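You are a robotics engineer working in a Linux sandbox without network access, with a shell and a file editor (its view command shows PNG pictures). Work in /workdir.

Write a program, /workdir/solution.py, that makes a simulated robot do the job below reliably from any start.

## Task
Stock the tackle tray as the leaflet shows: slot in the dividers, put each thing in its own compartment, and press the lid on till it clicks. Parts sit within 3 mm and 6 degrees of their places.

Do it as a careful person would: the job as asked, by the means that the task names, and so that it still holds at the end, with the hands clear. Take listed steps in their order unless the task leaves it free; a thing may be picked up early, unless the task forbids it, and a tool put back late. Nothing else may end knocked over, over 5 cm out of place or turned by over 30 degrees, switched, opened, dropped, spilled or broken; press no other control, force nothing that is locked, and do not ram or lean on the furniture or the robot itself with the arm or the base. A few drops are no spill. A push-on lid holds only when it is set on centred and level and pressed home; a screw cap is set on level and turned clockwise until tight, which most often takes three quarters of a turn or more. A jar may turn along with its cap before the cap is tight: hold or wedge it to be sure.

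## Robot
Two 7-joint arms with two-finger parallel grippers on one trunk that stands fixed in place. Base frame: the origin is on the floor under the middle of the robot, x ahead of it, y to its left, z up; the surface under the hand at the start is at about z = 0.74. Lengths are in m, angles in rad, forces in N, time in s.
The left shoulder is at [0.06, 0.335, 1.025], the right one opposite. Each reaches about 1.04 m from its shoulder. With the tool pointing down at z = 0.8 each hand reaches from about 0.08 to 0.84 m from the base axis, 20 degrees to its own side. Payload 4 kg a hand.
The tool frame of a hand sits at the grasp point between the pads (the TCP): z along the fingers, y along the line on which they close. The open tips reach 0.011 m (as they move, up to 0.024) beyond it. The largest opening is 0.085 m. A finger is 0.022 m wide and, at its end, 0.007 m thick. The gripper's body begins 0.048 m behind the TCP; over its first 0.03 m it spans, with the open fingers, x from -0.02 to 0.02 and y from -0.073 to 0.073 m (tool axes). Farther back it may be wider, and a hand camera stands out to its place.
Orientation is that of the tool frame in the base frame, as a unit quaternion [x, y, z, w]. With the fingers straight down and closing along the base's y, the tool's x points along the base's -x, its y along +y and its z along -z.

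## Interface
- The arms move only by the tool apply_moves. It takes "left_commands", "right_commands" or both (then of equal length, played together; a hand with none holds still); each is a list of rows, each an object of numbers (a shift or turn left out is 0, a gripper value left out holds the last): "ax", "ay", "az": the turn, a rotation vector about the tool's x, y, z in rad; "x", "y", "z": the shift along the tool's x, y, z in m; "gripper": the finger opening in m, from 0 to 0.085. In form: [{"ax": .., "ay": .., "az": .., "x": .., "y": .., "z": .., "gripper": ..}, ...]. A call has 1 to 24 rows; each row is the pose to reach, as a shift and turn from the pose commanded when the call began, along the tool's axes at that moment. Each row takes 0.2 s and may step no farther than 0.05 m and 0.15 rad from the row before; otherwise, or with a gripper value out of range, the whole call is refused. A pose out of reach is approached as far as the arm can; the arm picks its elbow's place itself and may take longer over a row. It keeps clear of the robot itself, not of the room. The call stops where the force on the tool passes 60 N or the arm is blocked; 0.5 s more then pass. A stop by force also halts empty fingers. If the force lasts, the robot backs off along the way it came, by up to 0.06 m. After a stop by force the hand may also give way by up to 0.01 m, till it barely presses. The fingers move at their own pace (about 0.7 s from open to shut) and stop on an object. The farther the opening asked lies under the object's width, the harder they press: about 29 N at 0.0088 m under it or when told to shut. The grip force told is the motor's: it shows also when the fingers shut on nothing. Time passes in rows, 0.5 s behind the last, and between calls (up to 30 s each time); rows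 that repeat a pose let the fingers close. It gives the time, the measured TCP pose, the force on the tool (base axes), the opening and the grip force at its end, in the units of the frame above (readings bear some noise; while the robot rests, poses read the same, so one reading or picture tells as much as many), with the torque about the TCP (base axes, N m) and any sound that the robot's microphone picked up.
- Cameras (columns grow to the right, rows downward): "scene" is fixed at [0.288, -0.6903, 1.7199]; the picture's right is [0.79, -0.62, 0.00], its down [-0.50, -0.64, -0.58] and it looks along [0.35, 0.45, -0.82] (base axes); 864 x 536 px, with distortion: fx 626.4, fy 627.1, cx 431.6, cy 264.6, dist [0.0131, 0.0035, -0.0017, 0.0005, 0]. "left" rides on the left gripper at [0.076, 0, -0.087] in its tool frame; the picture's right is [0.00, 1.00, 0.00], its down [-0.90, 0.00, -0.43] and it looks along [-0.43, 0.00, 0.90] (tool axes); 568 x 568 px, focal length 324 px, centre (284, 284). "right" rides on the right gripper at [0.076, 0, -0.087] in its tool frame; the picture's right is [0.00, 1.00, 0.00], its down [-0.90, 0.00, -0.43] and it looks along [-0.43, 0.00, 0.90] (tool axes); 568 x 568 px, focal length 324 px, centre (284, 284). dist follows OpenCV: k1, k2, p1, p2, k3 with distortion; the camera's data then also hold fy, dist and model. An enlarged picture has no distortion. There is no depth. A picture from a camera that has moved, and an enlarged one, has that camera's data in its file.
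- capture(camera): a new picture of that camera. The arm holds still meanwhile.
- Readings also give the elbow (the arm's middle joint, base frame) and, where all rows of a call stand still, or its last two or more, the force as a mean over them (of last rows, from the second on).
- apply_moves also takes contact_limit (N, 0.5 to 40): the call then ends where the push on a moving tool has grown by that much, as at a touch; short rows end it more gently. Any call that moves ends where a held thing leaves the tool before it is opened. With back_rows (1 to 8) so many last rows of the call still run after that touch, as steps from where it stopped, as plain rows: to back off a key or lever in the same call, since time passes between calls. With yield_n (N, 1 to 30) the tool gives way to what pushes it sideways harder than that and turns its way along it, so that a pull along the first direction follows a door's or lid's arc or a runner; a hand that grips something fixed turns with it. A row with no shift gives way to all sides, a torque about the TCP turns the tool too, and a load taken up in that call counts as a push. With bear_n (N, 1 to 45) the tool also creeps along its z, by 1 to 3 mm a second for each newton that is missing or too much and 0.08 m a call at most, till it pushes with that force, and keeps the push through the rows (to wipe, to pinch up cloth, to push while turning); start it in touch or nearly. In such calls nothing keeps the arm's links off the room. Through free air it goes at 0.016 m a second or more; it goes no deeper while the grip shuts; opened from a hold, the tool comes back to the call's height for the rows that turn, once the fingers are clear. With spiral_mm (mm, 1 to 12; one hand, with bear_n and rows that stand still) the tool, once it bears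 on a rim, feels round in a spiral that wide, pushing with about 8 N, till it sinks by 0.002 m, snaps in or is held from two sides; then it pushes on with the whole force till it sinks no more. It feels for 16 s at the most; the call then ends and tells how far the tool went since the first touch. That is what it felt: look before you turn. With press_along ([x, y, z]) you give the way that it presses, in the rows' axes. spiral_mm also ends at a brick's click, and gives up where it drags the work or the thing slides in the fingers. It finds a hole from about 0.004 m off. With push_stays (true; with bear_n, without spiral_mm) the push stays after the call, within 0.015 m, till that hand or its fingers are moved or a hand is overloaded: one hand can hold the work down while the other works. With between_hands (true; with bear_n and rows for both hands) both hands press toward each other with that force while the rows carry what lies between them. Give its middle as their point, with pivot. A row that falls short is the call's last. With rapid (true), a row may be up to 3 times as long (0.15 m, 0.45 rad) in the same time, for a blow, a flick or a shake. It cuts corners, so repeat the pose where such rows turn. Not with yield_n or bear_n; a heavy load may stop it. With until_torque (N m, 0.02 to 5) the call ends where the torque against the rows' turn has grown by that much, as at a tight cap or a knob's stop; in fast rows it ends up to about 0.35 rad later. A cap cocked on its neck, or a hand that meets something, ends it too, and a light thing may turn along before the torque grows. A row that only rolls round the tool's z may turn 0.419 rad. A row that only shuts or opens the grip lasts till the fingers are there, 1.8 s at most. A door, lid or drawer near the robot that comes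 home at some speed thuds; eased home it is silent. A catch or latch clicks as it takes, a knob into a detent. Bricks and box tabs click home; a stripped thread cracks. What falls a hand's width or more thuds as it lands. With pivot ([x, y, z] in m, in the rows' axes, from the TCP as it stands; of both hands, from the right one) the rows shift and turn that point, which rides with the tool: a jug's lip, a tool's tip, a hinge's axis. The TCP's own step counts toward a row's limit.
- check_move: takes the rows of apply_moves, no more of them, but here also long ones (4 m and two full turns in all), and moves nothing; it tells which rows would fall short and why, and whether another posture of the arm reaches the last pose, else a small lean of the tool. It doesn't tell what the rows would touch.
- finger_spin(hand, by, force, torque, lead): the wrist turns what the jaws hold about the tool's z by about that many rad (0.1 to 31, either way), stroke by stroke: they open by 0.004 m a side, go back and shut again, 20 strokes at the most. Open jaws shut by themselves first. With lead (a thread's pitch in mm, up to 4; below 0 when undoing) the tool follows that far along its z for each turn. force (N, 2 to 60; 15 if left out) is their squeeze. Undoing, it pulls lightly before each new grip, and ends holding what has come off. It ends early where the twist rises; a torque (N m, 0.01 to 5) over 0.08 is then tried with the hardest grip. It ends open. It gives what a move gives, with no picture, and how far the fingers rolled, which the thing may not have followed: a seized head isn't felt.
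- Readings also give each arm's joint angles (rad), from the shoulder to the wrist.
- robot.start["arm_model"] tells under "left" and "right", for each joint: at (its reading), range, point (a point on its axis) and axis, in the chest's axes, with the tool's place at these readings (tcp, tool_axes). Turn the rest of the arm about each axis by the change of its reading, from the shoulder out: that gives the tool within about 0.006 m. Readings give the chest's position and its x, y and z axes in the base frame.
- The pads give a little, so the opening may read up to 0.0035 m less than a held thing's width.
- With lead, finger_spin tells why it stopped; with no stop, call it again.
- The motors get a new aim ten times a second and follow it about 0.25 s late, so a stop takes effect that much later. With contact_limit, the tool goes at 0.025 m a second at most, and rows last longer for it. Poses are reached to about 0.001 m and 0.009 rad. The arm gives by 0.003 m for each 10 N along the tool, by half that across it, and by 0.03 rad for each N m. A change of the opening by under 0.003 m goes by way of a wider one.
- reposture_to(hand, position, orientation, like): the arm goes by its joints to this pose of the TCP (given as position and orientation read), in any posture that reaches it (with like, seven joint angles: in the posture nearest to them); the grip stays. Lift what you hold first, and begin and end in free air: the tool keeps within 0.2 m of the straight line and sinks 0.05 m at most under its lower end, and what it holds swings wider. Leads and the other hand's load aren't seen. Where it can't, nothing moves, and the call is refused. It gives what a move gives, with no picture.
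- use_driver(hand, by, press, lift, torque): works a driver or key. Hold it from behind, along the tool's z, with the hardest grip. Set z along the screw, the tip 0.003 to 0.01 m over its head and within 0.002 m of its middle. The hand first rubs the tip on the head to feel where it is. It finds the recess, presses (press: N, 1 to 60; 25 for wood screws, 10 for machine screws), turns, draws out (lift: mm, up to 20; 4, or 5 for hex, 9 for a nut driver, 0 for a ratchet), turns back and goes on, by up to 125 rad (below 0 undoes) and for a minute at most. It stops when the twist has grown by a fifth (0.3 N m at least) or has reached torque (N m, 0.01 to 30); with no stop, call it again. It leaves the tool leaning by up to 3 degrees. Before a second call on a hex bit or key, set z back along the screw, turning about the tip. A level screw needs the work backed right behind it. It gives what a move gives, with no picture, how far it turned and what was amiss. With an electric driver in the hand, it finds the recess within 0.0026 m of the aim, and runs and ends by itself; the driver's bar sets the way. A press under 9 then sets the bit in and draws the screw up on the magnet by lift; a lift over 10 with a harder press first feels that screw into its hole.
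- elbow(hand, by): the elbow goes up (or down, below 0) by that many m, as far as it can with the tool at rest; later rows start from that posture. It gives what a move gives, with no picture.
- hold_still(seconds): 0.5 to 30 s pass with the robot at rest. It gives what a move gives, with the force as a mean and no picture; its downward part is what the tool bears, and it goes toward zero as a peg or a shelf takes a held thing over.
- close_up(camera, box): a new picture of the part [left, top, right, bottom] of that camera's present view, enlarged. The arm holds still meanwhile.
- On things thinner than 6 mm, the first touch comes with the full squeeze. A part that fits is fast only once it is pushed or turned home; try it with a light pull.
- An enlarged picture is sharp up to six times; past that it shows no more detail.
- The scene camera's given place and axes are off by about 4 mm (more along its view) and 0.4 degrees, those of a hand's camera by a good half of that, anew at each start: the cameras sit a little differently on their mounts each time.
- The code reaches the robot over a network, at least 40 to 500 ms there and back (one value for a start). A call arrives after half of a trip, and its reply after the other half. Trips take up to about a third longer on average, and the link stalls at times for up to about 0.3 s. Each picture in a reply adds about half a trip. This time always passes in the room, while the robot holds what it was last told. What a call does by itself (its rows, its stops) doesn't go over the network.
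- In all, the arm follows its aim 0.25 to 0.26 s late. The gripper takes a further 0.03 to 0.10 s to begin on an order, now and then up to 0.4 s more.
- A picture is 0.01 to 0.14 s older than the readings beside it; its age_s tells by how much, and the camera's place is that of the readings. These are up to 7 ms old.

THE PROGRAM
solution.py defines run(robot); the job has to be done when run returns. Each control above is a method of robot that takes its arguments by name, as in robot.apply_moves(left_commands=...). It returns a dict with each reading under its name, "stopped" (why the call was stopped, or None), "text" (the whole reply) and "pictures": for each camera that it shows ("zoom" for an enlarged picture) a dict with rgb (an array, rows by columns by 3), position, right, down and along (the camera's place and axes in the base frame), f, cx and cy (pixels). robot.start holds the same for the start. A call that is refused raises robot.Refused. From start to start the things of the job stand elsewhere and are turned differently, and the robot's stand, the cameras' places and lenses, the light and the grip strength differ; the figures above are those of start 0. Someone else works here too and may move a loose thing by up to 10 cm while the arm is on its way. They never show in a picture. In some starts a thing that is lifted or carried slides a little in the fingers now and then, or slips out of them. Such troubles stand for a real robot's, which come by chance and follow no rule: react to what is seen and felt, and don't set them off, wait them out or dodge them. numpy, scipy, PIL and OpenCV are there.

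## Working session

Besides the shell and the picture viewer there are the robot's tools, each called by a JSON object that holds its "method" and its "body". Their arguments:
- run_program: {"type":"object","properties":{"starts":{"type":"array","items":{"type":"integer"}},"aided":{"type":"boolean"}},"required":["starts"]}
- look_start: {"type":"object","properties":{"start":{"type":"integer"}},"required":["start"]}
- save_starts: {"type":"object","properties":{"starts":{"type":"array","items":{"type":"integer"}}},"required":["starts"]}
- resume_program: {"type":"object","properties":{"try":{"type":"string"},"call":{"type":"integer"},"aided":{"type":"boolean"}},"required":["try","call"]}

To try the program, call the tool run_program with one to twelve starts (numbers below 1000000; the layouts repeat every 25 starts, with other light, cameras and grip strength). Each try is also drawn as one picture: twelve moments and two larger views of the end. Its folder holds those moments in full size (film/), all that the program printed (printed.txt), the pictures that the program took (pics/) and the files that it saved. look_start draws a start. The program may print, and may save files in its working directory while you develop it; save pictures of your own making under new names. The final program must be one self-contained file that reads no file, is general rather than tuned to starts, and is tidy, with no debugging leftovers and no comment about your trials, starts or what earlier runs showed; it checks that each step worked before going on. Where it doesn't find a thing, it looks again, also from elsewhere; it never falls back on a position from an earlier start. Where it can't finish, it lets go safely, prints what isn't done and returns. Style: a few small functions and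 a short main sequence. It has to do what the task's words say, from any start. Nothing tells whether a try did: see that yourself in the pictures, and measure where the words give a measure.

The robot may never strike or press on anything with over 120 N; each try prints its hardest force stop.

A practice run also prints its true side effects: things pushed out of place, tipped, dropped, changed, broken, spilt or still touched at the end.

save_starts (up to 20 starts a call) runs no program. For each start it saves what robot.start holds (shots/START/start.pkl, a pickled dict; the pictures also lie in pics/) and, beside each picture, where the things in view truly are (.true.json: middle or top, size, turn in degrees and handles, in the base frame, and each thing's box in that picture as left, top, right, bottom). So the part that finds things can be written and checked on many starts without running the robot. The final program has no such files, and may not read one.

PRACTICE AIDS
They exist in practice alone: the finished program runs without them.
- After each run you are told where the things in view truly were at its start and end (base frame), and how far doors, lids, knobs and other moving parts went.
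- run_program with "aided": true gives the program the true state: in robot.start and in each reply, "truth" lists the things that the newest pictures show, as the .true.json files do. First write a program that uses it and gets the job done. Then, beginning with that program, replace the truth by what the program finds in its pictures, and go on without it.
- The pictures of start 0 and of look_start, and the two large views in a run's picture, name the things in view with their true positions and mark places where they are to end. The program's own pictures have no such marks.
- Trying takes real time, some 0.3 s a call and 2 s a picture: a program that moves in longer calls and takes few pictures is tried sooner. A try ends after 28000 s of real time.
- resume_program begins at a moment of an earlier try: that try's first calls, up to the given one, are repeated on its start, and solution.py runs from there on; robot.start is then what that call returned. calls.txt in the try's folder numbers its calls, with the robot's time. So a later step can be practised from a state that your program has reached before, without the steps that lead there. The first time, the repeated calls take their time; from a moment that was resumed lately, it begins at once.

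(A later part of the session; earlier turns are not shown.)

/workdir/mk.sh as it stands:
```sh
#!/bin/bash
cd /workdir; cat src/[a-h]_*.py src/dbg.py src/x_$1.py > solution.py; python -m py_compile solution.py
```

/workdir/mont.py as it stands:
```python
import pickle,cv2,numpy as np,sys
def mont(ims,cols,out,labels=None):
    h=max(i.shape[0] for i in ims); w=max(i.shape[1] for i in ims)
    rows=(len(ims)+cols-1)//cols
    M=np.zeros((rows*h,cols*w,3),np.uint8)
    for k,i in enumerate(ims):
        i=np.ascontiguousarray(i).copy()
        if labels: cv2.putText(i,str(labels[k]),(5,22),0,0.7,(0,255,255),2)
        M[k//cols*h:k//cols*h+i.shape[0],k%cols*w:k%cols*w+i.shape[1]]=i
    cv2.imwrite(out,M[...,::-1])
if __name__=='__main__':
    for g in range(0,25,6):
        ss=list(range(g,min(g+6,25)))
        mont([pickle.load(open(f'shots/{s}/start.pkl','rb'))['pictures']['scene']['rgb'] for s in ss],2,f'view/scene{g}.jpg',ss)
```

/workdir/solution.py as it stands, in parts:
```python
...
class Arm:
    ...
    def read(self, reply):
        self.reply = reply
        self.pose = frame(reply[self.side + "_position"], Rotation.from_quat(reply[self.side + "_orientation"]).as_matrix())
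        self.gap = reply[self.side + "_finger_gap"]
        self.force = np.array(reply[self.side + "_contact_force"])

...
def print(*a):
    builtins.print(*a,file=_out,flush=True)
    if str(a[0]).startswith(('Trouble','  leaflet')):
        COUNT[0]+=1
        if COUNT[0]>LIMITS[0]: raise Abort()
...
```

```bash
cd /workdir; cat src/f_move.py src/g_lid.py src/h_main.py
```

```text
# ---------------------------------------------------------------- moving the tackle

DEPTH = 0.008                     # how far the finger tips go past the point that they grip
LANE_GAP = 0.030                  # the widest opening at which the fingers fit into a lane


class Relief:
    """Heights of all that a hand has to clear when it moves one thing."""

    def __init__(self, tackle, thing):
        tray, self.grid = tackle.bench.tray, tackle.grid
        ground = self.grid.fill(tackle.ground.copy(), placed(tray, TRAY_RIM), RIM)
        for other in tackle.things:
            if other is thing or other.houses(tray, thing.pose):
                self.grid.fill(ground, placed(tray, other.compartment), FLOOR)
        for ribs in placed(tray, RIBS):
            self.grid.fill(ground, ribs, RIM)
        self.solid = np.maximum(ground, tackle.heights(set(tackle.things) - {thing}))
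        self.roomy = morph(np.maximum(self.solid, tackle.clutter * np.float32(MAT + 0.012)), cv2.MORPH_DILATE, 11)

    def overlap(self, poses, gap):
        """How far the hand would have to rise to clear what is solid, and to have room to spare."""
        boxes = np.array(hand_boxes(gap))
        points = np.unique(((boxes[:, None] + boxes[:, :, None]) / 2).reshape(-1, 3).round(4), axis=0)
        points = points @ poses[:, :3, :3].transpose(0, 2, 1) + poses[:, None, :3, 3]
        cells = tuple(np.moveaxis(self.grid.cells(points), -1, 0))
        return [np.maximum((heights[cells] - points[..., 2]).max(1) + 0.0012, 0) for heights in (self.solid, self.roomy)]

    def free_spot(self):
        """A point of the mat with room round it, in reach of both arms."""
        points = self.grid.points(MAT)
        room = ndimage.distance_transform_edt(abs(self.roomy - MAT) < 0.001) * self.grid.cell
        stretch = np.max([np.linalg.norm((points - shoulder)[..., :2], axis=2) for shoulder in SHOULDER.values()], axis=0)
        merit = np.minimum(room, 0.07) - 0.02 * stretch - 2 * np.maximum(stretch - 0.68, 0)
        return points[np.unravel_index(merit.argmax(), merit.shape)]


@dataclass
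class Move:
    cost: float
    arm: Arm
    gap: float
    pick: np.ndarray
    put: np.ndarray


def attitudes(heading):
    """Tool axes for headings all round, with every lean across and along the fingers."""
    angles = itertools.product(heading + np.arange(24) * np.pi / 12, np.linspace(-0.45, 0.45, 19), np.linspace(-1, 1, 21))
    return Rotation.from_euler("ZXY", list(angles)).as_matrix() @ attitude(0)


def awkwardness(poses):
    return 2 * poses[:, 2, 0] ** 2 + 5 * poses[:, 2, 1] ** 2


def grasps(arm, relief, shape, point, axes, gap):
    """The tool poses that can straddle a shape's grip point, raised clear of what lies around, and their costs."""
    poses = pinch(point + DEPTH * axes[:, :, 2], axes, gap)
    poses = poses[arm.serves(poses)]
    lift, roomy = relief.overlap(poses, gap)
    poses[:, 2, 3] += lift
    costs = (lift / 0.005) ** 2 + np.minimum(roomy - lift, 0.015) / 0.006 + awkwardness(poses) + 0.02 * arm.roll(poses) ** 2
    holds = lift < min(0.011, DEPTH + shape.hull[:, 2].max() - shape.grip[2] - 0.003)
    return poses[holds], costs[holds]


def picks(arm, relief, thing):
    """The ways for an arm to take a thing: tool poses, costs and openings, cheapest first."""
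    axis = thing.pose[:3, 2 if thing.shape.round else 0]
    axes, found = attitudes(bearing(axis)), []
    axes = axes[abs(axes[:, :, 1] @ axis) < (0.06 if thing.shape.round else 0.55)]
    for spare in (0.014, 0.008, 0.004):
        poses, costs = grasps(arm, relief, thing.shape, placed(thing.pose, thing.shape.grip), axes, thing.shape.width + spare)
        costs += 0.008 / spare + 12 * abs(poses[:, :3, 1] @ axis) + 0.05 * thing.tries * CHANCE.random(len(costs))
        found.append((poses, costs, np.full(len(costs), thing.shape.width + spare)))
    poses, costs, gaps = map(np.concatenate, zip(*found))
    best = np.argsort(costs)[:1500]
    return poses[best], costs[best], gaps[best]


def moves_into_tray(arm, relief, thing, place, poses, costs, gaps):
    """The best ways to lay the thing straight into its place, the fingers closing across the lane."""
    holds = np.linalg.inv(thing.pose) @ poses
    for side in (1, -1):
        spin = wrap(side * np.pi / 2 - bearing(holds[:, :, 1]))
        puts = place @ frame(axes=turn(spin[:, None] * Z)) @ holds
        fits = arm.serves(puts) & (relief.overlap(puts, min(thing.shape.width + 0.002, 0.024))[0] < 0.003)
        total = costs + 10 * awkwardness(puts) + 0.5 * (puts[:, 1, 0] * arm.shoulder[1] < 0)
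        total = np.where(fits & (thing.shape.round | (abs(spin) < 0.07)), total, np.inf)
        best = total.argmin()
        yield Move(total[best], arm, gaps[best], poses[best], puts[best])


def moves_onto_mat(arm, relief, thing, spot, poses, costs, gaps):
    """The best way to lay the thing on the free spot, as near to right way up as one move can bring it."""
    shape = thing.shape
    point = spot + (shape.grip[2] - shape.hull[:, 2].min()) * Z
    puts, put_costs = grasps(arm, relief, shape, point, attitudes(0), shape.width + 0.006)
    held = np.linalg.inv(poses) @ thing.pose
    ahead, aside, up = (held[:, :3, k] @ puts[:, 2, :3].T for k in range(3))
    if shape.round:
        amiss = 15 * np.arctan2(np.hypot(ahead, aside), up)
    else:
        pitch = np.arctan2(abs(ahead), np.hypot(aside, up))
        amiss = 15 * np.arctan2(abs(aside), up) + 300 * np.ptp(shape.hull[:, 0]) * pitch + 1 - held[:, :3, 0] @ puts[:, 1, :3].T
    total = costs[:, None] + put_costs + amiss + 2 * thing.tries
    if total.size:
        pick, put = np.unravel_index(total.argmin(), total.shape)
        rise = max(MAT - foot(shape, puts[put] @ held[pick]), -0.003)
        yield Move(total.min(), arm, gaps[pick], poses[pick], shifted(puts[put], rise * Z))


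def plan(tackle, thing):
    """The cheapest move that brings the thing into its place or nearer to that, if there is any."""
    bench, relief, moves = tackle.bench, Relief(tackle, thing), []
    spot = relief.free_spot()
    for arm in (bench.left, bench.right):
        ways = picks(arm, relief, thing)
        if len(ways[0]):
            moves += moves_into_tray(arm, relief, thing, bench.tray @ thing.place, *ways)
            moves += moves_onto_mat(arm, relief, thing, spot, *ways)
    print('  plan',[(m.arm.side[0],round(float(m.cost),1)) for m in moves],'spot',spot)
    return min((move for move in moves if move.cost < np.inf), key=lambda move: move.cost, default=None)


def track(views, thing, expected, leeway):
    """The thing's pose near the expected one, and how well it agrees with the views."""
    def prior(poses):
        steps = np.linalg.inv(expected) @ poses
        steps = np.c_[steps[:, :3, 3], Rotation.from_matrix(steps[:, :3, :3]).as_rotvec()] / leeway
        return 0.03 * np.log1p(steps ** 2).sum(1)

    poses = np.r_[expected[None], jiggled(expected[None], 2 * np.array(leeway), 300)]
    pose, agreement = search(views, thing.shape, thing.colour, poses, leeway, prior, 20)
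    print('  track',[v.n for v in views],between(expected,pose)*[1e3,1e3,1e3,57.3,57.3,57.3],agreement.ravel());note('track',thing.name,views,pose)
    return pose, agreement.mean()


def pick_up(bench, thing, move):
    """Take the thing, after a last look from just above it; gives its pose in the tool's frame."""
    arm, inside = move.arm, bench.in_tray(thing.pose)
    bench.make_way(arm, thing.pose[:3, 3])
    hover = nudged(move.pick, [0, 0, -0.045 if inside else -0.03, 0, 0, 0])
    arm.travel(hover, gap=move.gap)
    arm.home_in(hover)
    if not inside:
        pose, agreement = track([arm.snap()], thing, thing.pose, [0.002] * 3 + [0.03] * 3)
        if (agreement < 0.35 or apart(pose, thing.pose)[0] > 0.004) and not thing.doubted:
            thing.doubted = True
            raise Trouble(f"the {thing.name} has moved")
    thing.doubted = False
    arm.take(move.pick, thing.shape.width)
    print('  took',round(arm.gap*1e3,1),between(move.pick,arm.pose)*1e3,arm.force)
    return centred(np.linalg.inv(arm.pose) @ thing.pose)


def centred(held):
    """The pads draw what they hold to the middle between them."""
    return shifted(held, -held[1, 3] * Y)


def aim_at_place(bench, thing, move, held):
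    """Measure how the thing sits in the fingers; gives the tool pose that lays it in its place."""
    arm = move.arm
    views = bench.two_views(arm, (arm.pose @ held)[:3, 3], 0.15)
    pose, _ = track(views, thing, arm.pose @ held, [0.003] * 3 + [0.06] * 3)
    held, place = centred(np.linalg.inv(arm.pose) @ pose), bench.tray @ thing.place
    laid = move.put @ held
    amiss = swing(laid[:3, 2], Z) if thing.shape.round else turn_of(place @ np.linalg.inv(laid))
    put = move.put @ frame(axes=turn(np.clip(amiss @ move.put[:3, :3], [-0.02, -0.2, -0.1], [0.02, 0.2, 0.1])))
    put = shifted(put, (place - put @ held)[:3, 3])
    if thing.shape.width > LANE_GAP:      # the fingers cannot follow it down, so it drops the last bit
        put[2, 3] = RIM + tip_length(arm.gap) - 0.004
    return put


def lay_in_tray(bench, thing, move, held):
    arm = move.arm
    arm.travel(shifted(move.put, 0.055 * Z))
    for _ in range(3):
        put = aim_at_place(bench, thing, move, held)
        arm.move(shifted(put, 0.045 * Z), pace=0.005)
        arm.home_in(shifted(put, 0.045 * Z), 0.0004)
        reached = arm.feel(shifted(put, -0.002 * Z), limit=2.5, pace=0.003)
        print('  laid',reached,(arm.pose-put)[:3,3]*1e3,arm.force,arm.reply[arm.side+'_torque'],round(arm.gap*1e3,1),extra(arm))
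        if (arm.pose - put)[2, 3] < 0.005:
            thing.pose = bench.tray @ thing.place
            gap = thing.shape.width + 0.004
            return arm.release(gap if thing.shape.width > LANE_GAP else min(gap, LANE_GAP))
        arm.move(shifted(arm.aim, (put[2, 3] + 0.055 - arm.aim[2, 3]) * Z), pace=0.008)
    raise Trouble(f"the {thing.name} does not go down into its compartment")


def lay_on_mat(bench, thing, move, held):
    arm = move.arm
    bench.make_way(arm, move.put[:3, 3])
    arm.travel(shifted(move.put, 0.02 * Z))
    reached = arm.feel(shifted(move.put, -0.008 * Z), limit=2, pace=0.003)
    print('  staged',reached,(arm.pose-move.put)[:3,3]*1e3,arm.force,round(arm.gap*1e3,1),extra(arm))
    if (arm.pose - move.put)[2, 3] > 0.01:
        raise Trouble("something lies in the way on the mat")
    thing.pose = arm.pose @ held
    arm.release(thing.shape.width + 0.008)


def carry(bench, thing, move):
    held = pick_up(bench, thing, move)
    try:
        (lay_in_tray if bench.in_tray(move.put) else lay_on_mat)(bench, thing, move, held)
    except Slip:
        thing.pose = move.arm.pose @ held
        thing.pose[2, 3] = MAT + 0.01
        raise


def slide(bench, thing):
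    """Press shut fingers on a thing that is too wide to be gripped in its compartment, and draw it to the middle."""
    arm, way = bench.arm_for(thing.pose[:3, 3]), (bench.tray @ thing.place - thing.pose)[:3, 3] * [1, 1, 0]
    top = pinch(placed(thing.pose, thing.shape.hull[:, 2].max() * Z), attitude(-np.pi / 2), 0)
    arm.travel(shifted(top, 0.02 * Z), gap=0.004)
    arm.feel(shifted(top, -0.005 * Z), limit=2, pace=0.002)
    pressed = shifted(arm.pose, -0.001 * Z)
    arm.move(pressed)
    print('  slide',way*1e3,(arm.pose-top)[:3,3]*1e3,arm.force)
    arm.home_in(shifted(pressed, way))
    print('  slid',(arm.pose-top)[:3,3]*1e3,arm.force)
    arm.move(shifted(arm.aim, 0.04 * Z), pace=0.008, rest=0)


def advance(tackle, thing):
    """Look at a thing and, unless it is in its place, make one move with it."""
    bench = tackle.bench
    if thing.pose is None or not tackle.inspect(thing):
        return tackle.seek(thing)
    housed, error = thing.houses(bench.tray, thing.pose), thing.error(bench.tray)
    if housed: print('  error',round(error[0]*1e3,1),round(np.degrees(error[1]),1),between(bench.tray@thing.place,thing.pose)*[1e3,1e3,1e3,57.3,57.3,57.3])
    thing.corrections += housed
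    if housed and ((error < 0.9 * TOLERANCE).all() or thing.corrections > 3):
        thing.done = True
    elif housed and thing.shape.width > LANE_GAP:
        slide(bench, thing)
    elif move := plan(tackle, thing):
        print('  move',move.arm.side,round(move.cost,1),round(move.gap,3),'pick',att(move.pick),'put',att(move.put))
        carry(bench, thing, move)
    else:
        thing.done = housed


def stock(tackle):
    """Bring one thing after another into its place, the nearest first, which frees room on the mat."""
    bench = tackle.bench
    if not bench.attempt(tackle.survey, BESIDE_TRAY, 0.4, False):
        return
    for thing in sorted(tackle.things, key=lambda thing: 0 if thing.pose is None else np.linalg.norm((thing.pose - bench.tray)[:2, 3] + (0.1, 0))):
        while not thing.done and thing.tries < 14:
            thing.tries += 1
            print(thing.name,thing.tries,'t',round(max(bench.left.reply['t'],bench.right.reply['t'])),clock())
            bench.attempt(advance, tackle, thing, tries=1)


# ---------------------------------------------------------------- the lid
# Its frame lies in the middle of the underside of its skirt, with y along the handle.

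LID_HALF, LID_TOP, HANDLE_TOP = np.array([0.0944, 0.1394]), 0.0098, 0.028
LID_CORNERS = np.c_[LID_HALF * [(1, 1), (-1, 1), (-1, -1), (1, -1)], [LID_TOP] * 4]
LID_FRAME = along_lines([(0.98 * a + 0.02 * b, 0.02 * a + 0.98 * b) for a, b in zip(LID_CORNERS, np.roll(LID_CORNERS, 1, 0))], 0.004)
LID = box((*-LID_HALF - 0.0013, 0), (*LID_HALF + 0.0013, LID_TOP))
LID_PLACE = frame(-0.007 * Z)
HANDLE = along_lines([[(x, -0.03, HANDLE_TOP), (x, 0.03, HANDLE_TOP)] for x in (-0.003, 0, 0.003)], 0.004)


def navy(rgb):
    """How much bluer than the mat and the wood each pixel is."""
    red, green, blue = np.moveaxis(rgb, -1, 0)
    return np.maximum(100 * (blue - np.maximum(red, 0.5 * (red + green))) / (cv2.blur(green, (15, 15)) + 15), 0)


def match_lid(view, pose, reach):
    return match_strips(view, navy(view.rgb), pose, LID_FRAME, 0.0026, reach, 1.0)


def match_lid_outline(view, pose, reach):
    return match_outline(view, navy(view.rgb), pose, LID, reach, 1.0)


def fit_lid(views, pose):
    leeway = [0.007] * 3 + [0.05] * 3
    pose, count = fit_pose(match_lid, views, pose, leeway, (0.01, 0.005, 0.002))
    print('  lid',[v.n for v in views],show(pose),count)
    if count < 50:
        raise Trouble("the lid is not where it was")
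    return fit_pose(match_lid_outline, views, pose, leeway, (0.003, 0.001))[0]


def spot_lid(view, z):
    grid = Grid(view.pose[:3, 3], 0.4, 0.002)
    points = grid.points(z + LID_TOP)
    response = np.minimum(sample(navy(view.rgb), view.project(points)) / 20, 1) * view.shows(points)
    response = cv2.morphologyEx(response, cv2.MORPH_TOPHAT, np.ones((13, 13)))
    return find_pattern(grid, response, z, np.r_[LID_FRAME[0], HANDLE[0]], np.radians(np.arange(-90, 90, 1.5)))


def find_lid(bench):
    arm = bench.right
    for x, y in ((-0.1, -0.36), (-0.05, -0.1), (-0.1, -0.55), (0.05, -0.4)):
        arm.face(placed(bench.tray, (x, y, 0)), 0.34, slant=-0.2)
        view = arm.snap()
        pose, score = max((spot_lid(view, z) for z in np.linspace(MAT, RIM, 3)), key=lambda found: found[1])
        print('  spot lid',show(pose),score)
        if score > 0.25:
            views = []
            for twist in (1.2, -1.2):
                arm.face(pose[:3, 3], 0.28, twist, -0.35)
                views.append(arm.snap())
            return fit_lid(views, pose)
    raise Trouble("the lid was not found")


def take_lid(bench):
    """Pinch the lid's handle; gives the tool's pose in the lid's frame."""
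    arm, hold = bench.right, pinch(0.0135 * Z, attitude(-np.pi / 2), 0.014)
    pose = find_lid(bench)
    grasp = min((nudged(pose @ hold, [0, 0, 0, 0, 0, half]) for half in (0, np.pi)), key=lambda grasp: abs(arm.roll(grasp)))
    arm.travel(shifted(grasp, 0.025 * Z), gap=0.04)
    arm.home_in(shifted(grasp, 0.025 * Z))
    view = arm.snap()
    print('  handle',np.median(sample(navy(view.rgb), view.project(placed(pose, HANDLE[0])))))
    if np.median(sample(navy(view.rgb), view.project(placed(pose, HANDLE[0])))) < 12:
        raise Trouble("the lid has moved")
    arm.take(grasp, 0.014)
    return hold


def set_lid_on(bench, hold):
    """Lower the lid, centred and level, until its skirt is round the rim."""
    arm = bench.right
    arm.travel(bench.tray @ frame(0.03 * Z) @ hold)
    for aside in 0.0012 * np.array([0 * X, 0 * X, Y, -Y, X, -X]):
        arm.move(bench.tray @ frame(0.012 * Z) @ hold, pace=0.005)
        expected = arm.pose @ np.linalg.inv(hold)
        hold = np.linalg.inv(fit_lid(bench.two_views(arm, expected[:3, 3], 0.3), expected)) @ arm.pose
        print('  in hand',between(expected,arm.pose @ np.linalg.inv(hold))*1e3)
        above = bench.tray @ frame(aside + 0.005 * Z) @ hold
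        arm.home_in(above, 0.0004)
        arm.feel(above, shifted(above, -0.02 * Z), limit=5, pace=0.001)
        print('  set',(arm.pose - bench.tray @ hold)[:3, 3]*1e3,extra(arm))
        if (arm.pose - bench.tray @ hold)[2, 3] < -0.0045:
            return
    raise Trouble("the lid does not go over the rim")


def close_lid(bench):
    arm = bench.right
    print('lid')
    bench.watch(arm.other)
    set_lid_on(bench, take_lid(bench))
    for force in (22, 30, 38):
        arm.feel(shifted(arm.aim, -0.02 * Z), limit=force, pace=0.001)
        print('  press',force,arm.pose[:3,3]*1e3,extra(arm))
        if clicked := any(sound in arm.reply["text"] for sound in ("snap", "click")):
            break
    arm.release(0.04)
    pose = fit_lid(bench.two_views(arm, bench.tray[:3, 3], 0.3), bench.tray @ LID_PLACE)
    print('  end',between(bench.tray @ LID_PLACE,pose)*1e3)
    if not clicked or (apart(pose, bench.tray @ LID_PLACE) > TOLERANCE).any():
        raise Trouble("the lid has not clicked home")


# ---------------------------------------------------------------- the job

def do_job(bench):
    """Work through the leaflet's steps; gives what is left undone."""
    if not bench.attempt(bench.calibrate):
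        return "the dividers, the tackle and the lid"
    for count, (lane, slot) in enumerate(SLOTS):
        if not bench.attempt(slot_divider, bench, lane, slot):
            return f"{len(SLOTS) - count} of the dividers, the tackle and the lid"
    tackle = Tackle(bench)
    stock(tackle)
    if missing := [thing.name for thing in tackle.things if not thing.done]:
        return f"the {', the '.join(missing)} and the lid"
    return None if bench.attempt(close_lid, bench) else "the lid"


def run(robot):
    bench = Bench(robot)
    undone = do_job(bench)
    bench.attempt(bench.withdraw)
    print(f"Not done: {undone}." if undone else "The tray is stocked and its lid has clicked on.")
```

```bash
cd /workdir; cat off.py vw.py; ls
```

```text
import glob,sys,os
def load_src(*names):
    return ''.join(open(f'/workdir/src/{n}.py').read() for n in names)
exec(''.join(open(f).read() for f in sorted(glob.glob('/workdir/src/[a-h]_*.py'))))
import pickle,time
from mont import mont
np.set_printoptions(suppress=True,linewidth=200,precision=2)
def show(p): return f"{np.round(p[:3,3]*1e3,1)} {np.round(np.degrees(turn_of(p)),1)}"
def load(run):
    LOG,M=pickle.load(open(f'{run}/log.pkl','rb'));V=[]
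    for tag,d,k in LOG:
        v=View.__new__(View);v.__dict__.update(d);v.raw=cv2.imdecode(d['raw'],1);v.rgb=v.raw.astype(np.float32)/d['cast'];V.append(v)
        if 'free' not in d:
            v.free=np.ones(v.rgb.shape[:2],np.uint8);v.free[max(0,int(v.centre[1]+.6*v.focal)):]=0;v.hide(placed(v.tool,hand_boxes(v.gap)[:6]));v.free=cv2.erode(v.free,np.ones((int(v.focal/80)+3,)*2),borderValue=0)
        else: v.free=cv2.imdecode(d['free'],0)
    return V,M
def u8(a): return np.ascontiguousarray(np.clip(a,0,255).astype(np.uint8))
def gam(v): return u8(255*(np.clip(v.rgb,0,255)/255)**.7)
def dots(im,px,c=(0,255,255),r=1):
    for p in px: cv2.circle(im,tuple(np.round(np.clip(p,-99,9999)*16).astype(int).tolist()),int(r*16),c,-1,cv2.LINE_AA,4)
def cont(im,m,c=(0,255,255)): cv2.drawContours(im,cv2.findContours((m>0).astype(np.uint8),cv2.RETR_LIST,1)[0],-1,c,1)
def small(im,n=400): return cv2.resize(im,(n,n*im.shape[0]//im.shape[1]),interpolation=cv2.INTER_AREA)
def kind(name):
    sh={'minnow':MINNOW,'crankbait':CRANKBAIT,'bobber':BOBBER,'sinker':SINKER}[name.split()[1]]
    return sh,{'round':'red','bell':'lead'}.get(name.split()[0],name.split()[0])
def draw(v,sh,p,n=200,zoom=True):
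    im=gam(v);dots(im,v.project(placed(p,outline(v,p,sh.hull,60 if v.focal>400 else 16)[0])),r=v.focal/1000)
    for paint,S,w in sh.patches:
        if w>1.5 and v.focal>400:
            vis=(S[:,3:]@p[:3,:3].T)@(v.pose[:3,3]-p[:3,3])>0;dots(im,v.project(placed(p,S[vis,:3]))[::2],(255,0,255),1)
    if zoom:
        h=int((np.ptp(sh.hull,axis=0).max()/2+.012)*v.focal/np.linalg.norm(v.pose[:3,3]-p[:3,3]))
        im=cv2.getRectSubPix(im,(2*h,2*h),tuple(np.clip(v.project(p[:3,3]),0,567).tolist()))
    return small(im,n)
def tilt(p): return np.degrees(np.arccos(np.clip(p[2,2],-1,1)))
TH={t.name:t for t in leaflet()}
def note(*a):pass
def att(p): return f"{np.round(p[:3,3]*1e3)} {np.round(Rotation.from_matrix(p[:3,:3]@attitude(0)).as_euler('ZXY',degrees=True))}"
class Lazy:
    def __init__(s,run):
        run=glob.glob(f'/workdir/runs/{run}*')[0] if '/' not in run else run
        s.LOG,s.N=pickle.load(open(f'{run}/log.pkl','rb'))
    def __getitem__(s,k):
        d=s.LOG[k][1];v=View.__new__(View);v.__dict__.update(d);v.raw=cv2.imdecode(d['raw'],1);v.rgb=v.raw.astype(np.float32)/d['cast'];v.free=cv2.imdecode(d['free'],0);return v
    def note(s,k): return next((n for n in s.N if k in n[2]),None)
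# usage: vw.py size cols run k k k [run k k]   (k with 'f' suffix = full frame)
from off import *
n,cols=int(sys.argv[1]),int(sys.argv[2]);ims=[];lab=[]
for a in sys.argv[3:]:
    if '_' in a: V=Lazy(a);continue
    k=int(a.rstrip('f'));N=V.note(k);lab.append(a)
    ims.append(draw(V[k],TH[N[1]].shape,N[3],n,zoom='f' not in a) if N else small(gam(V[k]),n))
mont(ims,cols,'view/a.jpg',lab)
__pycache__
cal22.npy
fit0.py
geo0.py
lib0.py
mk.sh
mont.py
off.py
pics
runs
shots
solution.py
src
start0
t1.py
t2.py
t3.py
t4.py
t5.py
t6.py
t7.py
view
vw.py
```

```bash
cd /workdir; ./mk.sh full; grep -n "r.get('t'" solution.py | cut -c1-150; python - <<'E'
import ast,builtins,symtable
src=open('/workdir/solution.py').read()
t=symtable.symtable(src,'s','exec');g={s.get_name() for s in t.get_symbols() if s.is_assigned() or s.is_imported() or s.is_namespace()}
def walk(t):
    for s in t.get_symbols():
        if s.is_global() and s.is_referenced() and s.get_name() not in g and not hasattr(builtins,s.get_name()): print('undefined',t.get_name(),s.get_name())
    for c in t.get_children(): walk(c)
walk(t)
E
```

```text
1512:            if 'heard' in r['text']: print('  HEARD',[l for l in r['text'].split('\n') if 'heard' in l],r.get('t'))
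1513:            if r.get('t',0)>LIMITS[1] or time.time()-T0>LIMITS[2]: raise Abort()
```

{"method": "run_program", "body": {"starts": [51,52,28,35,41,44,47,33]}}

```text
start 51: the program ran to its end; ended at 738 s after 381 calls; force stops 0; side effects: lure tray is still touched; divider does not stay where it was left; divider does not stay where it was left; bell sinker does not stay where it was left; divider does not stay where it was left; divider does not stay where it was left; picture: runs/016_start51/film.png
truly, at the start (base frame, m): divider middle [0.57, -0.054, 0.767], turned 0.0 degrees; divider middle [0.57, -0.09, 0.767], turned 0.0 degrees; divider middle [0.57, -0.126, 0.767], turned 0.0 degrees; divider middle [0.57, -0.162, 0.767], turned 0.0 degrees; divider middle [0.57, -0.198, 0.767], turned 0.0 degrees; divider middle [0.57, -0.234, 0.767], turned 0.0 degrees; divider middle [0.57, -0.27, 0.767], turned 0.0 degrees; divider middle [0.57, -0.306, 0.767], turned 0.0 degrees; blue minnow lure middle [0.852, 0.137, 0.758], turned 94.0 degrees; pink minnow lure middle [0.812, 0.041, 0.758], turned 157.0 degrees; red crankbait middle [0.671, 0.148, 0.759], turned 65.0 degrees; yellow crankbait middle [0.685, 0.035, 0.759], turned 0.0 degrees; green crankbait middle [0.919, 0.092, 0.749], turned 83.0 degrees; round bobber middle [0.564, 0.199, 0.766], turned -153.0 degrees; round bobber middle [0.551, 0.249, 0.756], turned 178.0 degrees; bell sinker middle [0.535, 0.004, 0.762], turned 165.0 degrees
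truly, at the end (base frame, m): divider middle [0.679, -0.133, 0.987], turned 133.0 degrees; divider middle [0.712, -0.102, 0.993], turned 133.0 degrees; divider middle [0.67, -0.058, 0.991], turned 133.0 degrees; divider middle [0.744, -0.072, 0.999], turned 133.0 degrees; divider middle [0.661, 0.018, 0.994], turned 133.0 degrees; divider middle [0.776, -0.041, 1.004], turned 133.0 degrees; divider middle [0.735, 0.003, 1.002], turned 133.0 degrees; divider middle [0.809, -0.011, 1.01], turned 133.0 degrees; blue minnow lure middle [0.852, 0.137, 0.758], turned 94.0 degrees; pink minnow lure middle [0.812, 0.041, 0.758], turned 157.0 degrees; red crankbait middle [0.671, 0.148, 0.759], turned 65.0 degrees; yellow crankbait middle [0.69, -0.036, 0.986], turned 62.0 degrees; green crankbait middle [0.919, 0.092, 0.749], turned 83.0 degrees; bell sinker middle [0.752, -0.064, 0.995], turned -128.0 degrees; split shot pot middle [0.593, 0.134, 0.761], turned 41.0 degrees; swivel pot middle [0.735, 0.205, 0.761], turned 95.0 degrees

start 52: the program ran to its end; ended at 550 s after 326 calls; force stops 0; side effects: none; picture: runs/016_start52/film.png
truly, at the start (base frame, m): divider middle [0.57, -0.104, 0.767], turned 0.0 degrees; divider middle [0.57, -0.14, 0.767], turned 0.0 degrees; divider middle [0.57, -0.176, 0.767], turned 0.0 degrees; divider middle [0.57, -0.212, 0.767], turned 0.0 degrees; divider middle [0.57, -0.248, 0.767], turned 0.0 degrees; divider middle [0.57, -0.284, 0.767], turned 0.0 degrees; divider middle [0.57, -0.32, 0.767], turned 0.0 degrees; divider middle [0.57, -0.356, 0.767], turned 0.0 degrees; blue minnow lure middle [0.874, 0.081, 0.755], turned -164.0 degrees; pink minnow lure middle [0.813, -0.025, 0.758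], turned 8.0 degrees; red crankbait middle [0.619, 0.213, 0.749], turned 61.0 degrees; yellow crankbait middle [0.532, -0.048, 0.759], turned 168.0 degrees; green crankbait middle [0.608, -0.055, 0.759], turned 78.0 degrees; round bobber middle [0.619, 0.051, 0.766], turned 85.0 degrees; round bobber middle [0.81, 0.035, 0.766], turned -64.0 degrees; bell sinker middle [0.913, 0.027, 0.752], turned 52.0 degrees
truly, at the end (base frame, m): divider middle [0.674, -0.141, 0.771], turned 0.0 degrees; divider middle [0.674, -0.186, 0.771], turned 0.0 degrees; divider middle [0.735, -0.186, 0.771], turned 0.0 degrees; divider middle [0.674, -0.231, 0.771], turned 0.0 degrees; divider middle [0.674, -0.276, 0.771], turned 0.0 degrees; divider middle [0.735, -0.276, 0.771], turned 0.0 degrees; divider middle [0.675, -0.32, 0.771], turned 0.0 degrees; blue minnow lure middle [0.875, 0.081, 0.754], turned -163.0 degrees; pink minnow lure middle [0.813, -0.025, 0.758], turned 8.0 degrees; red crankbait middle [0.619, 0.213, 0.749], turned 61.0 degrees; yellow crankbait middle [0.532, -0.048, 0.759], turned 168.0 degrees; green crankbait middle [0.721, -0.011, 0.759], turned 69.0 degrees; round bobber middle [0.619, 0.051, 0.766], turned 85.0 degrees; round bobber middle [0.81, 0.035, 0.766], turned -64.0 degrees; bell sinker middle [0.913, 0.027, 0.752], turned 52.0 degrees; bell sinker middle [0.539, 0.163, 0.762], turned 40.0 degrees

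start 28: the program ran to its end; ended at 1369 s after 687 calls; force stops 0; side effects: none; picture: runs/016_start28/film.png
truly, at the start (base frame, m): divider middle [0.47, -0.004, 0.767], turned 0.0 degrees; divider middle [0.47, -0.04, 0.767], turned 0.0 degrees; divider middle [0.47, -0.076, 0.767], turned 0.0 degrees; divider middle [0.47, -0.112, 0.767], turned 0.0 degrees; divider middle [0.47, -0.148, 0.767], turned 0.0 degrees; divider middle [0.47, -0.184, 0.767], turned 0.0 degrees; divider middle [0.47, -0.22, 0.767], turned 0.0 degrees; divider middle [0.47, -0.256, 0.767], turned 0.0 degrees; blue minnow lure middle [0.736, 0.141, 0.758], turned -54.0 degrees; pink minnow lure middle [0.536, 0.072, 0.758], turned 68.0 degrees; red crankbait middle [0.627, 0.292, 0.752], turned -83.0 degrees; yellow crankbait middle [0.73, 0.259, 0.759], turned -114.0 degrees; green crankbait middle [0.539, 0.311, 0.749], turned 32.0 degrees; round bobber middle [0.415, 0.232, 0.766], turned 47.0 degrees; round bobber middle [0.47, 0.231, 0.766], turned -24.0 degrees; bell sinker middle [0.663, 0.162, 0.762], turned -12.0 degrees
truly, at the end (base frame, m): divider middle [0.563, -0.041, 0.771], turned 2.0 degrees; divider middle [0.565, -0.086, 0.771], turned 2.0 degrees; divider middle [0.625, -0.084, 0.771], turned 2.0 degrees; divider middle [0.565, -0.13, 0.771], turned 2.0 degrees; divider middle [0.686, -0.127, 0.771], turned 1.0 degrees; divider middle [0.567, -0.175, 0.771], turned 2.0 degrees; divider middle [0.627, -0.173, 0.771], turned 2.0 degrees; divider middle [0.568, -0.22, 0.771], turned 2.0 degrees; blue minnow lure middle [0.687, -0.057, 0.762], turned -89.0 degrees; pink minnow lure middle [0.688, -0.192, 0.762], turned -89.0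 degrees; red crankbait middle [0.622, -0.035, 0.763], turned -91.0 degrees; yellow crankbait middle [0.63, -0.139, 0.763], turned -112.0 degrees; green crankbait middle [0.627, -0.219, 0.763], turned -88.0 degrees; round bobber middle [0.564, -0.063, 0.77], turned 129.0 degrees; round bobber middle [0.562, -0.017, 0.77], turned 61.0 degrees; bell sinker middle [0.566, -0.108, 0.766], turned 153.0 degrees

start 35: the program ran to its end; ended at 1372 s after 663 calls; force stops 0; side effects: none; picture: runs/016_start35/film.png
truly, at the start (base frame, m): divider middle [0.47, -0.004, 0.767], turned 0.0 degrees; divider middle [0.47, -0.04, 0.767], turned 0.0 degrees; divider middle [0.47, -0.076, 0.767], turned 0.0 degrees; divider middle [0.47, -0.112, 0.767], turned 0.0 degrees; divider middle [0.47, -0.148, 0.767], turned 0.0 degrees; divider middle [0.47, -0.184, 0.767], turned 0.0 degrees; divider middle [0.47, -0.22, 0.767], turned 0.0 degrees; divider middle [0.47, -0.256, 0.767], turned 0.0 degrees; blue minnow lure middle [0.725, 0.097, 0.758], turned 56.0 degrees; pink minnow lure middle [0.52, 0.3, 0.753], turned 91.0 degrees; red crankbait middle [0.734, 0.259, 0.759], turned 116.0 degrees; yellow crankbait middle [0.427, 0.033, 0.759], turned 180.0 degrees; green crankbait middle [0.418, 0.288, 0.749], turned -165.0 degrees; round bobber middle [0.572, 0.131, 0.766], turned 30.0 degrees; round bobber middle [0.611, 0.302, 0.753], turned 155.0 degrees; bell sinker middle [0.622, 0.101, 0.762], turned -119.0 degrees
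truly, at the end (base frame, m): divider middle [0.569, -0.046, 0.771], turned 1.0 degrees; divider middle [0.57, -0.091, 0.771], turned 1.0 degrees; divider middle [0.63, -0.091, 0.771], turned 1.0 degrees; divider middle [0.57, -0.136, 0.771], turned 1.0 degrees; divider middle [0.691, -0.135, 0.771], turned 1.0 degrees; divider middle [0.57, -0.181, 0.771], turned 1.0 degrees; divider middle [0.631, -0.18, 0.771], turned 1.0 degrees; divider middle [0.571, -0.225, 0.771], turned 1.0 degrees; blue minnow lure middle [0.69, -0.066, 0.762], turned -89.0 degrees; pink minnow lure middle [0.691, -0.2, 0.762], turned -90.0 degrees; red crankbait middle [0.629, -0.045, 0.763], turned -88.0 degrees; yellow crankbait middle [0.631, -0.132, 0.763], turned -89.0 degrees; green crankbait middle [0.633, -0.228, 0.763], turned -89.0 degrees; round bobber middle [0.569, -0.023, 0.77], turned -124.0 degrees; round bobber middle [0.568, -0.07, 0.77], turned 33.0 degrees; bell sinker middle [0.569, -0.113, 0.766], turned -35.0 degrees

start 41: the program ran to its end; ended at 1496 s after 769 calls; force stops 0; side effects: bell sinker is still touched; picture: runs/016_start41/film.png
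truly, at the start (base frame, m): divider middle [0.52, -0.154, 0.767], turned 0.0 degrees; divider middle [0.52, -0.19, 0.767], turned 0.0 degrees; divider middle [0.52, -0.226, 0.767], turned 0.0 degrees; divider middle [0.52, -0.262, 0.767], turned 0.0 degrees; divider middle [0.52, -0.298, 0.767], turned 0.0 degrees; divider middle [0.52, -0.334, 0.767], turned 0.0 degrees; divider middle [0.52, -0.37, 0.767], turned 0.0 degrees; divider middle [0.52, -0.406, 0.767], turned 0.0 degrees; blue minnow lure middle [0.67, 0.09, 0.758], turned 94.0 degrees; pink minnow lure middle [0.732, -0.091, 0.758], turned -30.0 degrees; red crankbait middle [0.496, -0.06, 0.759], turned -160.0 degrees; yellow crankbait middle [0.561, 0.168, 0.749], turned -158.0 degrees; green crankbait middle [0.829, 0.0, 0.749], turned -117.0 degrees; round bobber middle [0.737, 0.137, 0.756], turned -163.0 degrees; round bobber middle [0.48, 0.143, 0.754], turned 22.0 degrees; bell sinker middle [0.604, 0.115, 0.762], turned -179.0 degrees
truly, at the end (base frame, m): divider middle [0.624, -0.174, 0.771], turned -1.0 degrees; divider middle [0.624, -0.218, 0.771], turned -1.0 degrees; divider middle [0.685, -0.219, 0.771], turned 0.0 degrees; divider middle [0.624, -0.263, 0.771], turned -1.0 degrees; divider middle [0.744, -0.265, 0.771], turned -1.0 degrees; divider middle [0.623, -0.308, 0.771], turned -1.0 degrees; divider middle [0.684, -0.308, 0.771], turned -1.0 degrees; divider middle [0.623, -0.353, 0.771], turned -1.0 degrees; blue minnow lure middle [0.67, 0.09, 0.758], turned 94.0 degrees; pink minnow lure middle [0.745, -0.344, 0.762], turned -90.0 degrees; red crankbait middle [0.678, -0.177, 0.763], turned 88.0 degrees; green crankbait middle [0.829, 0.0, 0.749], turned -117.0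 degrees; round bobber middle [0.737, 0.137, 0.756], turned -163.0 degrees; round bobber middle [0.48, 0.143, 0.754], turned 22.0 degrees; bell sinker middle [0.623, -0.32, 0.82], turned -87.0 degrees; split shot pot middle [0.622, -0.336, 0.765], turned 0.0 degrees

start 44: the program ran to its end; ended at 883 s after 501 calls; force stops 0; side effects: none; picture: runs/016_start44/film.png
truly, at the start (base frame, m): divider middle [0.52, -0.054, 0.767], turned 0.0 degrees; divider middle [0.52, -0.09, 0.767], turned 0.0 degrees; divider middle [0.52, -0.126, 0.767], turned 0.0 degrees; divider middle [0.52, -0.162, 0.767], turned 0.0 degrees; divider middle [0.52, -0.198, 0.767], turned 0.0 degrees; divider middle [0.52, -0.234, 0.767], turned 0.0 degrees; divider middle [0.52, -0.27, 0.767], turned 0.0 degrees; divider middle [0.52, -0.306, 0.767], turned 0.0 degrees; blue minnow lure middle [0.697, 0.016, 0.758], turned 31.0 degrees; pink minnow lure middle [0.848, 0.157, 0.748], turned -60.0 degrees; red crankbait middle [0.584, 0.076, 0.759], turned -6.0 degrees; yellow crankbait middle [0.556, 0.252, 0.749], turned 102.0 degrees; green crankbait middle [0.672, 0.258, 0.749], turned -22.0 degrees; round bobber middle [0.783, 0.049, 0.766], turned 170.0 degrees; round bobber middle [0.78, 0.209, 0.766], turned 28.0 degrees; bell sinker middle [0.432, 0.12, 0.749], turned 120.0 degrees
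truly, at the end (base frame, m): divider middle [0.624, -0.083, 0.771], turned 0.0 degrees; divider middle [0.624, -0.128, 0.771], turned 0.0 degrees; divider middle [0.685, -0.128, 0.771], turned 0.0 degrees; divider middle [0.745, -0.173, 0.771], turned 0.0 degrees; divider middle [0.624, -0.172, 0.771], turned 0.0 degrees; divider middle [0.624, -0.217, 0.771], turned 0.0 degrees; divider middle [0.685, -0.217, 0.771], turned 0.0 degrees; divider middle [0.623, -0.262, 0.771], turned 0.0 degrees; blue minnow lure middle [0.739, -0.102, 0.762], turned -98.0 degrees; pink minnow lure middle [0.848, 0.157, 0.748], turned -60.0 degrees; red crankbait middle [0.689, -0.079, 0.763], turned -67.0 degrees; yellow crankbait middle [0.556, 0.252, 0.749], turned 102.0 degrees; green crankbait middle [0.672, 0.258, 0.749], turned -22.0 degrees; round bobber middle [0.628, -0.063, 0.77], turned 137.0 degrees; round bobber middle [0.78, 0.209, 0.766], turned 28.0 degrees; bell sinker middle [0.523, 0.029, 0.762], turned -105.0 degrees

start 47: the program ran to its end; ended at 1509 s after 825 calls; force stops 0; side effects: none; picture: runs/016_start47/film.png
truly, at the start (base frame, m): divider middle [0.47, -0.104, 0.767], turned 0.0 degrees; divider middle [0.47, -0.14, 0.767], turned 0.0 degrees; divider middle [0.47, -0.176, 0.767], turned 0.0 degrees; divider middle [0.47, -0.212, 0.767], turned 0.0 degrees; divider middle [0.47, -0.248, 0.767], turned 0.0 degrees; divider middle [0.47, -0.284, 0.767], turned 0.0 degrees; divider middle [0.47, -0.32, 0.767], turned 0.0 degrees; divider middle [0.47, -0.356, 0.767], turned 0.0 degrees; blue minnow lure middle [0.793, 0.014, 0.751], turned -158.0 degrees; pink minnow lure middle [0.635, -0.026, 0.758],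 turned 135.0 degrees; red crankbait middle [0.715, 0.159, 0.759], turned -81.0 degrees; yellow crankbait middle [0.597, 0.138, 0.759], turned 121.0 degrees; green crankbait middle [0.52, 0.118, 0.759], turned -17.0 degrees; round bobber middle [0.662, 0.1, 0.766], turned -36.0 degrees; round bobber middle [0.418, -0.051, 0.766], turned 83.0 degrees; bell sinker middle [0.785, 0.099, 0.752], turned -27.0 degrees
truly, at the end (base frame, m): divider middle [0.57, -0.15, 0.771], turned -2.0 degrees; divider middle [0.569, -0.195, 0.771], turned -1.0 degrees; divider middle [0.63, -0.196, 0.771], turned -1.0 degrees; divider middle [0.568, -0.239, 0.771], turned -1.0 degrees; divider middle [0.689, -0.243, 0.771], turned -1.0 degrees; divider middle [0.567, -0.285, 0.771], turned -1.0 degrees; divider middle [0.627, -0.286, 0.771], turned -1.0 degrees; divider middle [0.566, -0.329, 0.771], turned -1.0 degrees; blue minnow lure middle [0.794, 0.013, 0.751], turned -158.0 degrees; pink minnow lure middle [0.689, -0.297, 0.762], turned -88.0 degrees; red crankbait middle [0.631, -0.144, 0.763], turned -93.0 degrees; yellow crankbait middle [0.628, -0.235, 0.763], turned -90.0 degrees; green crankbait middle [0.628, -0.344, 0.763], turned -82.0 degrees; round bobber middle [0.57, -0.12, 0.77], turned 126.0 degrees; round bobber middle [0.568, -0.18, 0.77], turned -24.0 degrees; bell sinker middle [0.569, -0.21, 0.766], turned -101.0 degrees

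start 33: the program ran to its end; ended at 1311 s after 636 calls; force stops 0; side effects: none; picture: runs/016_start33/film.png
truly, at the start (base frame, m): divider middle [0.52, -0.004, 0.767], turned 0.0 degrees; divider middle [0.52, -0.04, 0.767], turned 0.0 degrees; divider middle [0.52, -0.076, 0.767], turned 0.0 degrees; divider middle [0.52, -0.112, 0.767], turned 0.0 degrees; divider middle [0.52, -0.148, 0.767], turned 0.0 degrees; divider middle [0.52, -0.184, 0.767], turned 0.0 degrees; divider middle [0.52, -0.22, 0.767], turned 0.0 degrees; divider middle [0.52, -0.256, 0.767], turned 0.0 degrees; blue minnow lure middle [0.744, 0.098, 0.758], turned 17.0 degrees; pink minnow lure middle [0.548, 0.312, 0.748], turned 27.0 degrees; red crankbait middle [0.549, 0.09, 0.759], turned 13.0 degrees; yellow crankbait middle [0.572, 0.211, 0.759], turned -28.0 degrees; green crankbait middle [0.638, 0.274, 0.758], turned -90.0 degrees; round bobber middle [0.647, 0.131, 0.766], turned 124.0 degrees; round bobber middle [0.536, 0.146, 0.766], turned 149.0 degrees; bell sinker middle [0.707, 0.253, 0.762], turned -102.0 degrees
truly, at the end (base frame, m): divider middle [0.633, -0.046, 0.771], turned -12.0 degrees; divider middle [0.623, -0.09, 0.771], turned -12.0 degrees; divider middle [0.683, -0.103, 0.771], turned -12.0 degrees; divider middle [0.596, -0.222, 0.771], turned -12.0 degrees; divider middle [0.614, -0.134, 0.771], turned -12.0 degrees; divider middle [0.733, -0.159, 0.771], turned -12.0 degrees; divider middle [0.605, -0.178, 0.771], turned -12.0 degrees; divider middle [0.664, -0.19, 0.771], turned -12.0 degrees; blue minnow lure middle [0.761, -0.109, 0.762], turned -102.0 degrees; pink minnow lure middle [0.548, 0.312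, 0.748], turned 27.0 degrees; red crankbait middle [0.703, -0.067, 0.763], turned -98.0 degrees; yellow crankbait middle [0.684, -0.154, 0.763], turned -106.0 degrees; green crankbait middle [0.642, 0.298, 0.751], turned -70.0 degrees; round bobber middle [0.651, -0.027, 0.77], turned 173.0 degrees; round bobber middle [0.642, -0.071, 0.77], turned -136.0 degrees; bell sinker middle [0.6, -0.108, 0.766], turned -56.0 degrees
```

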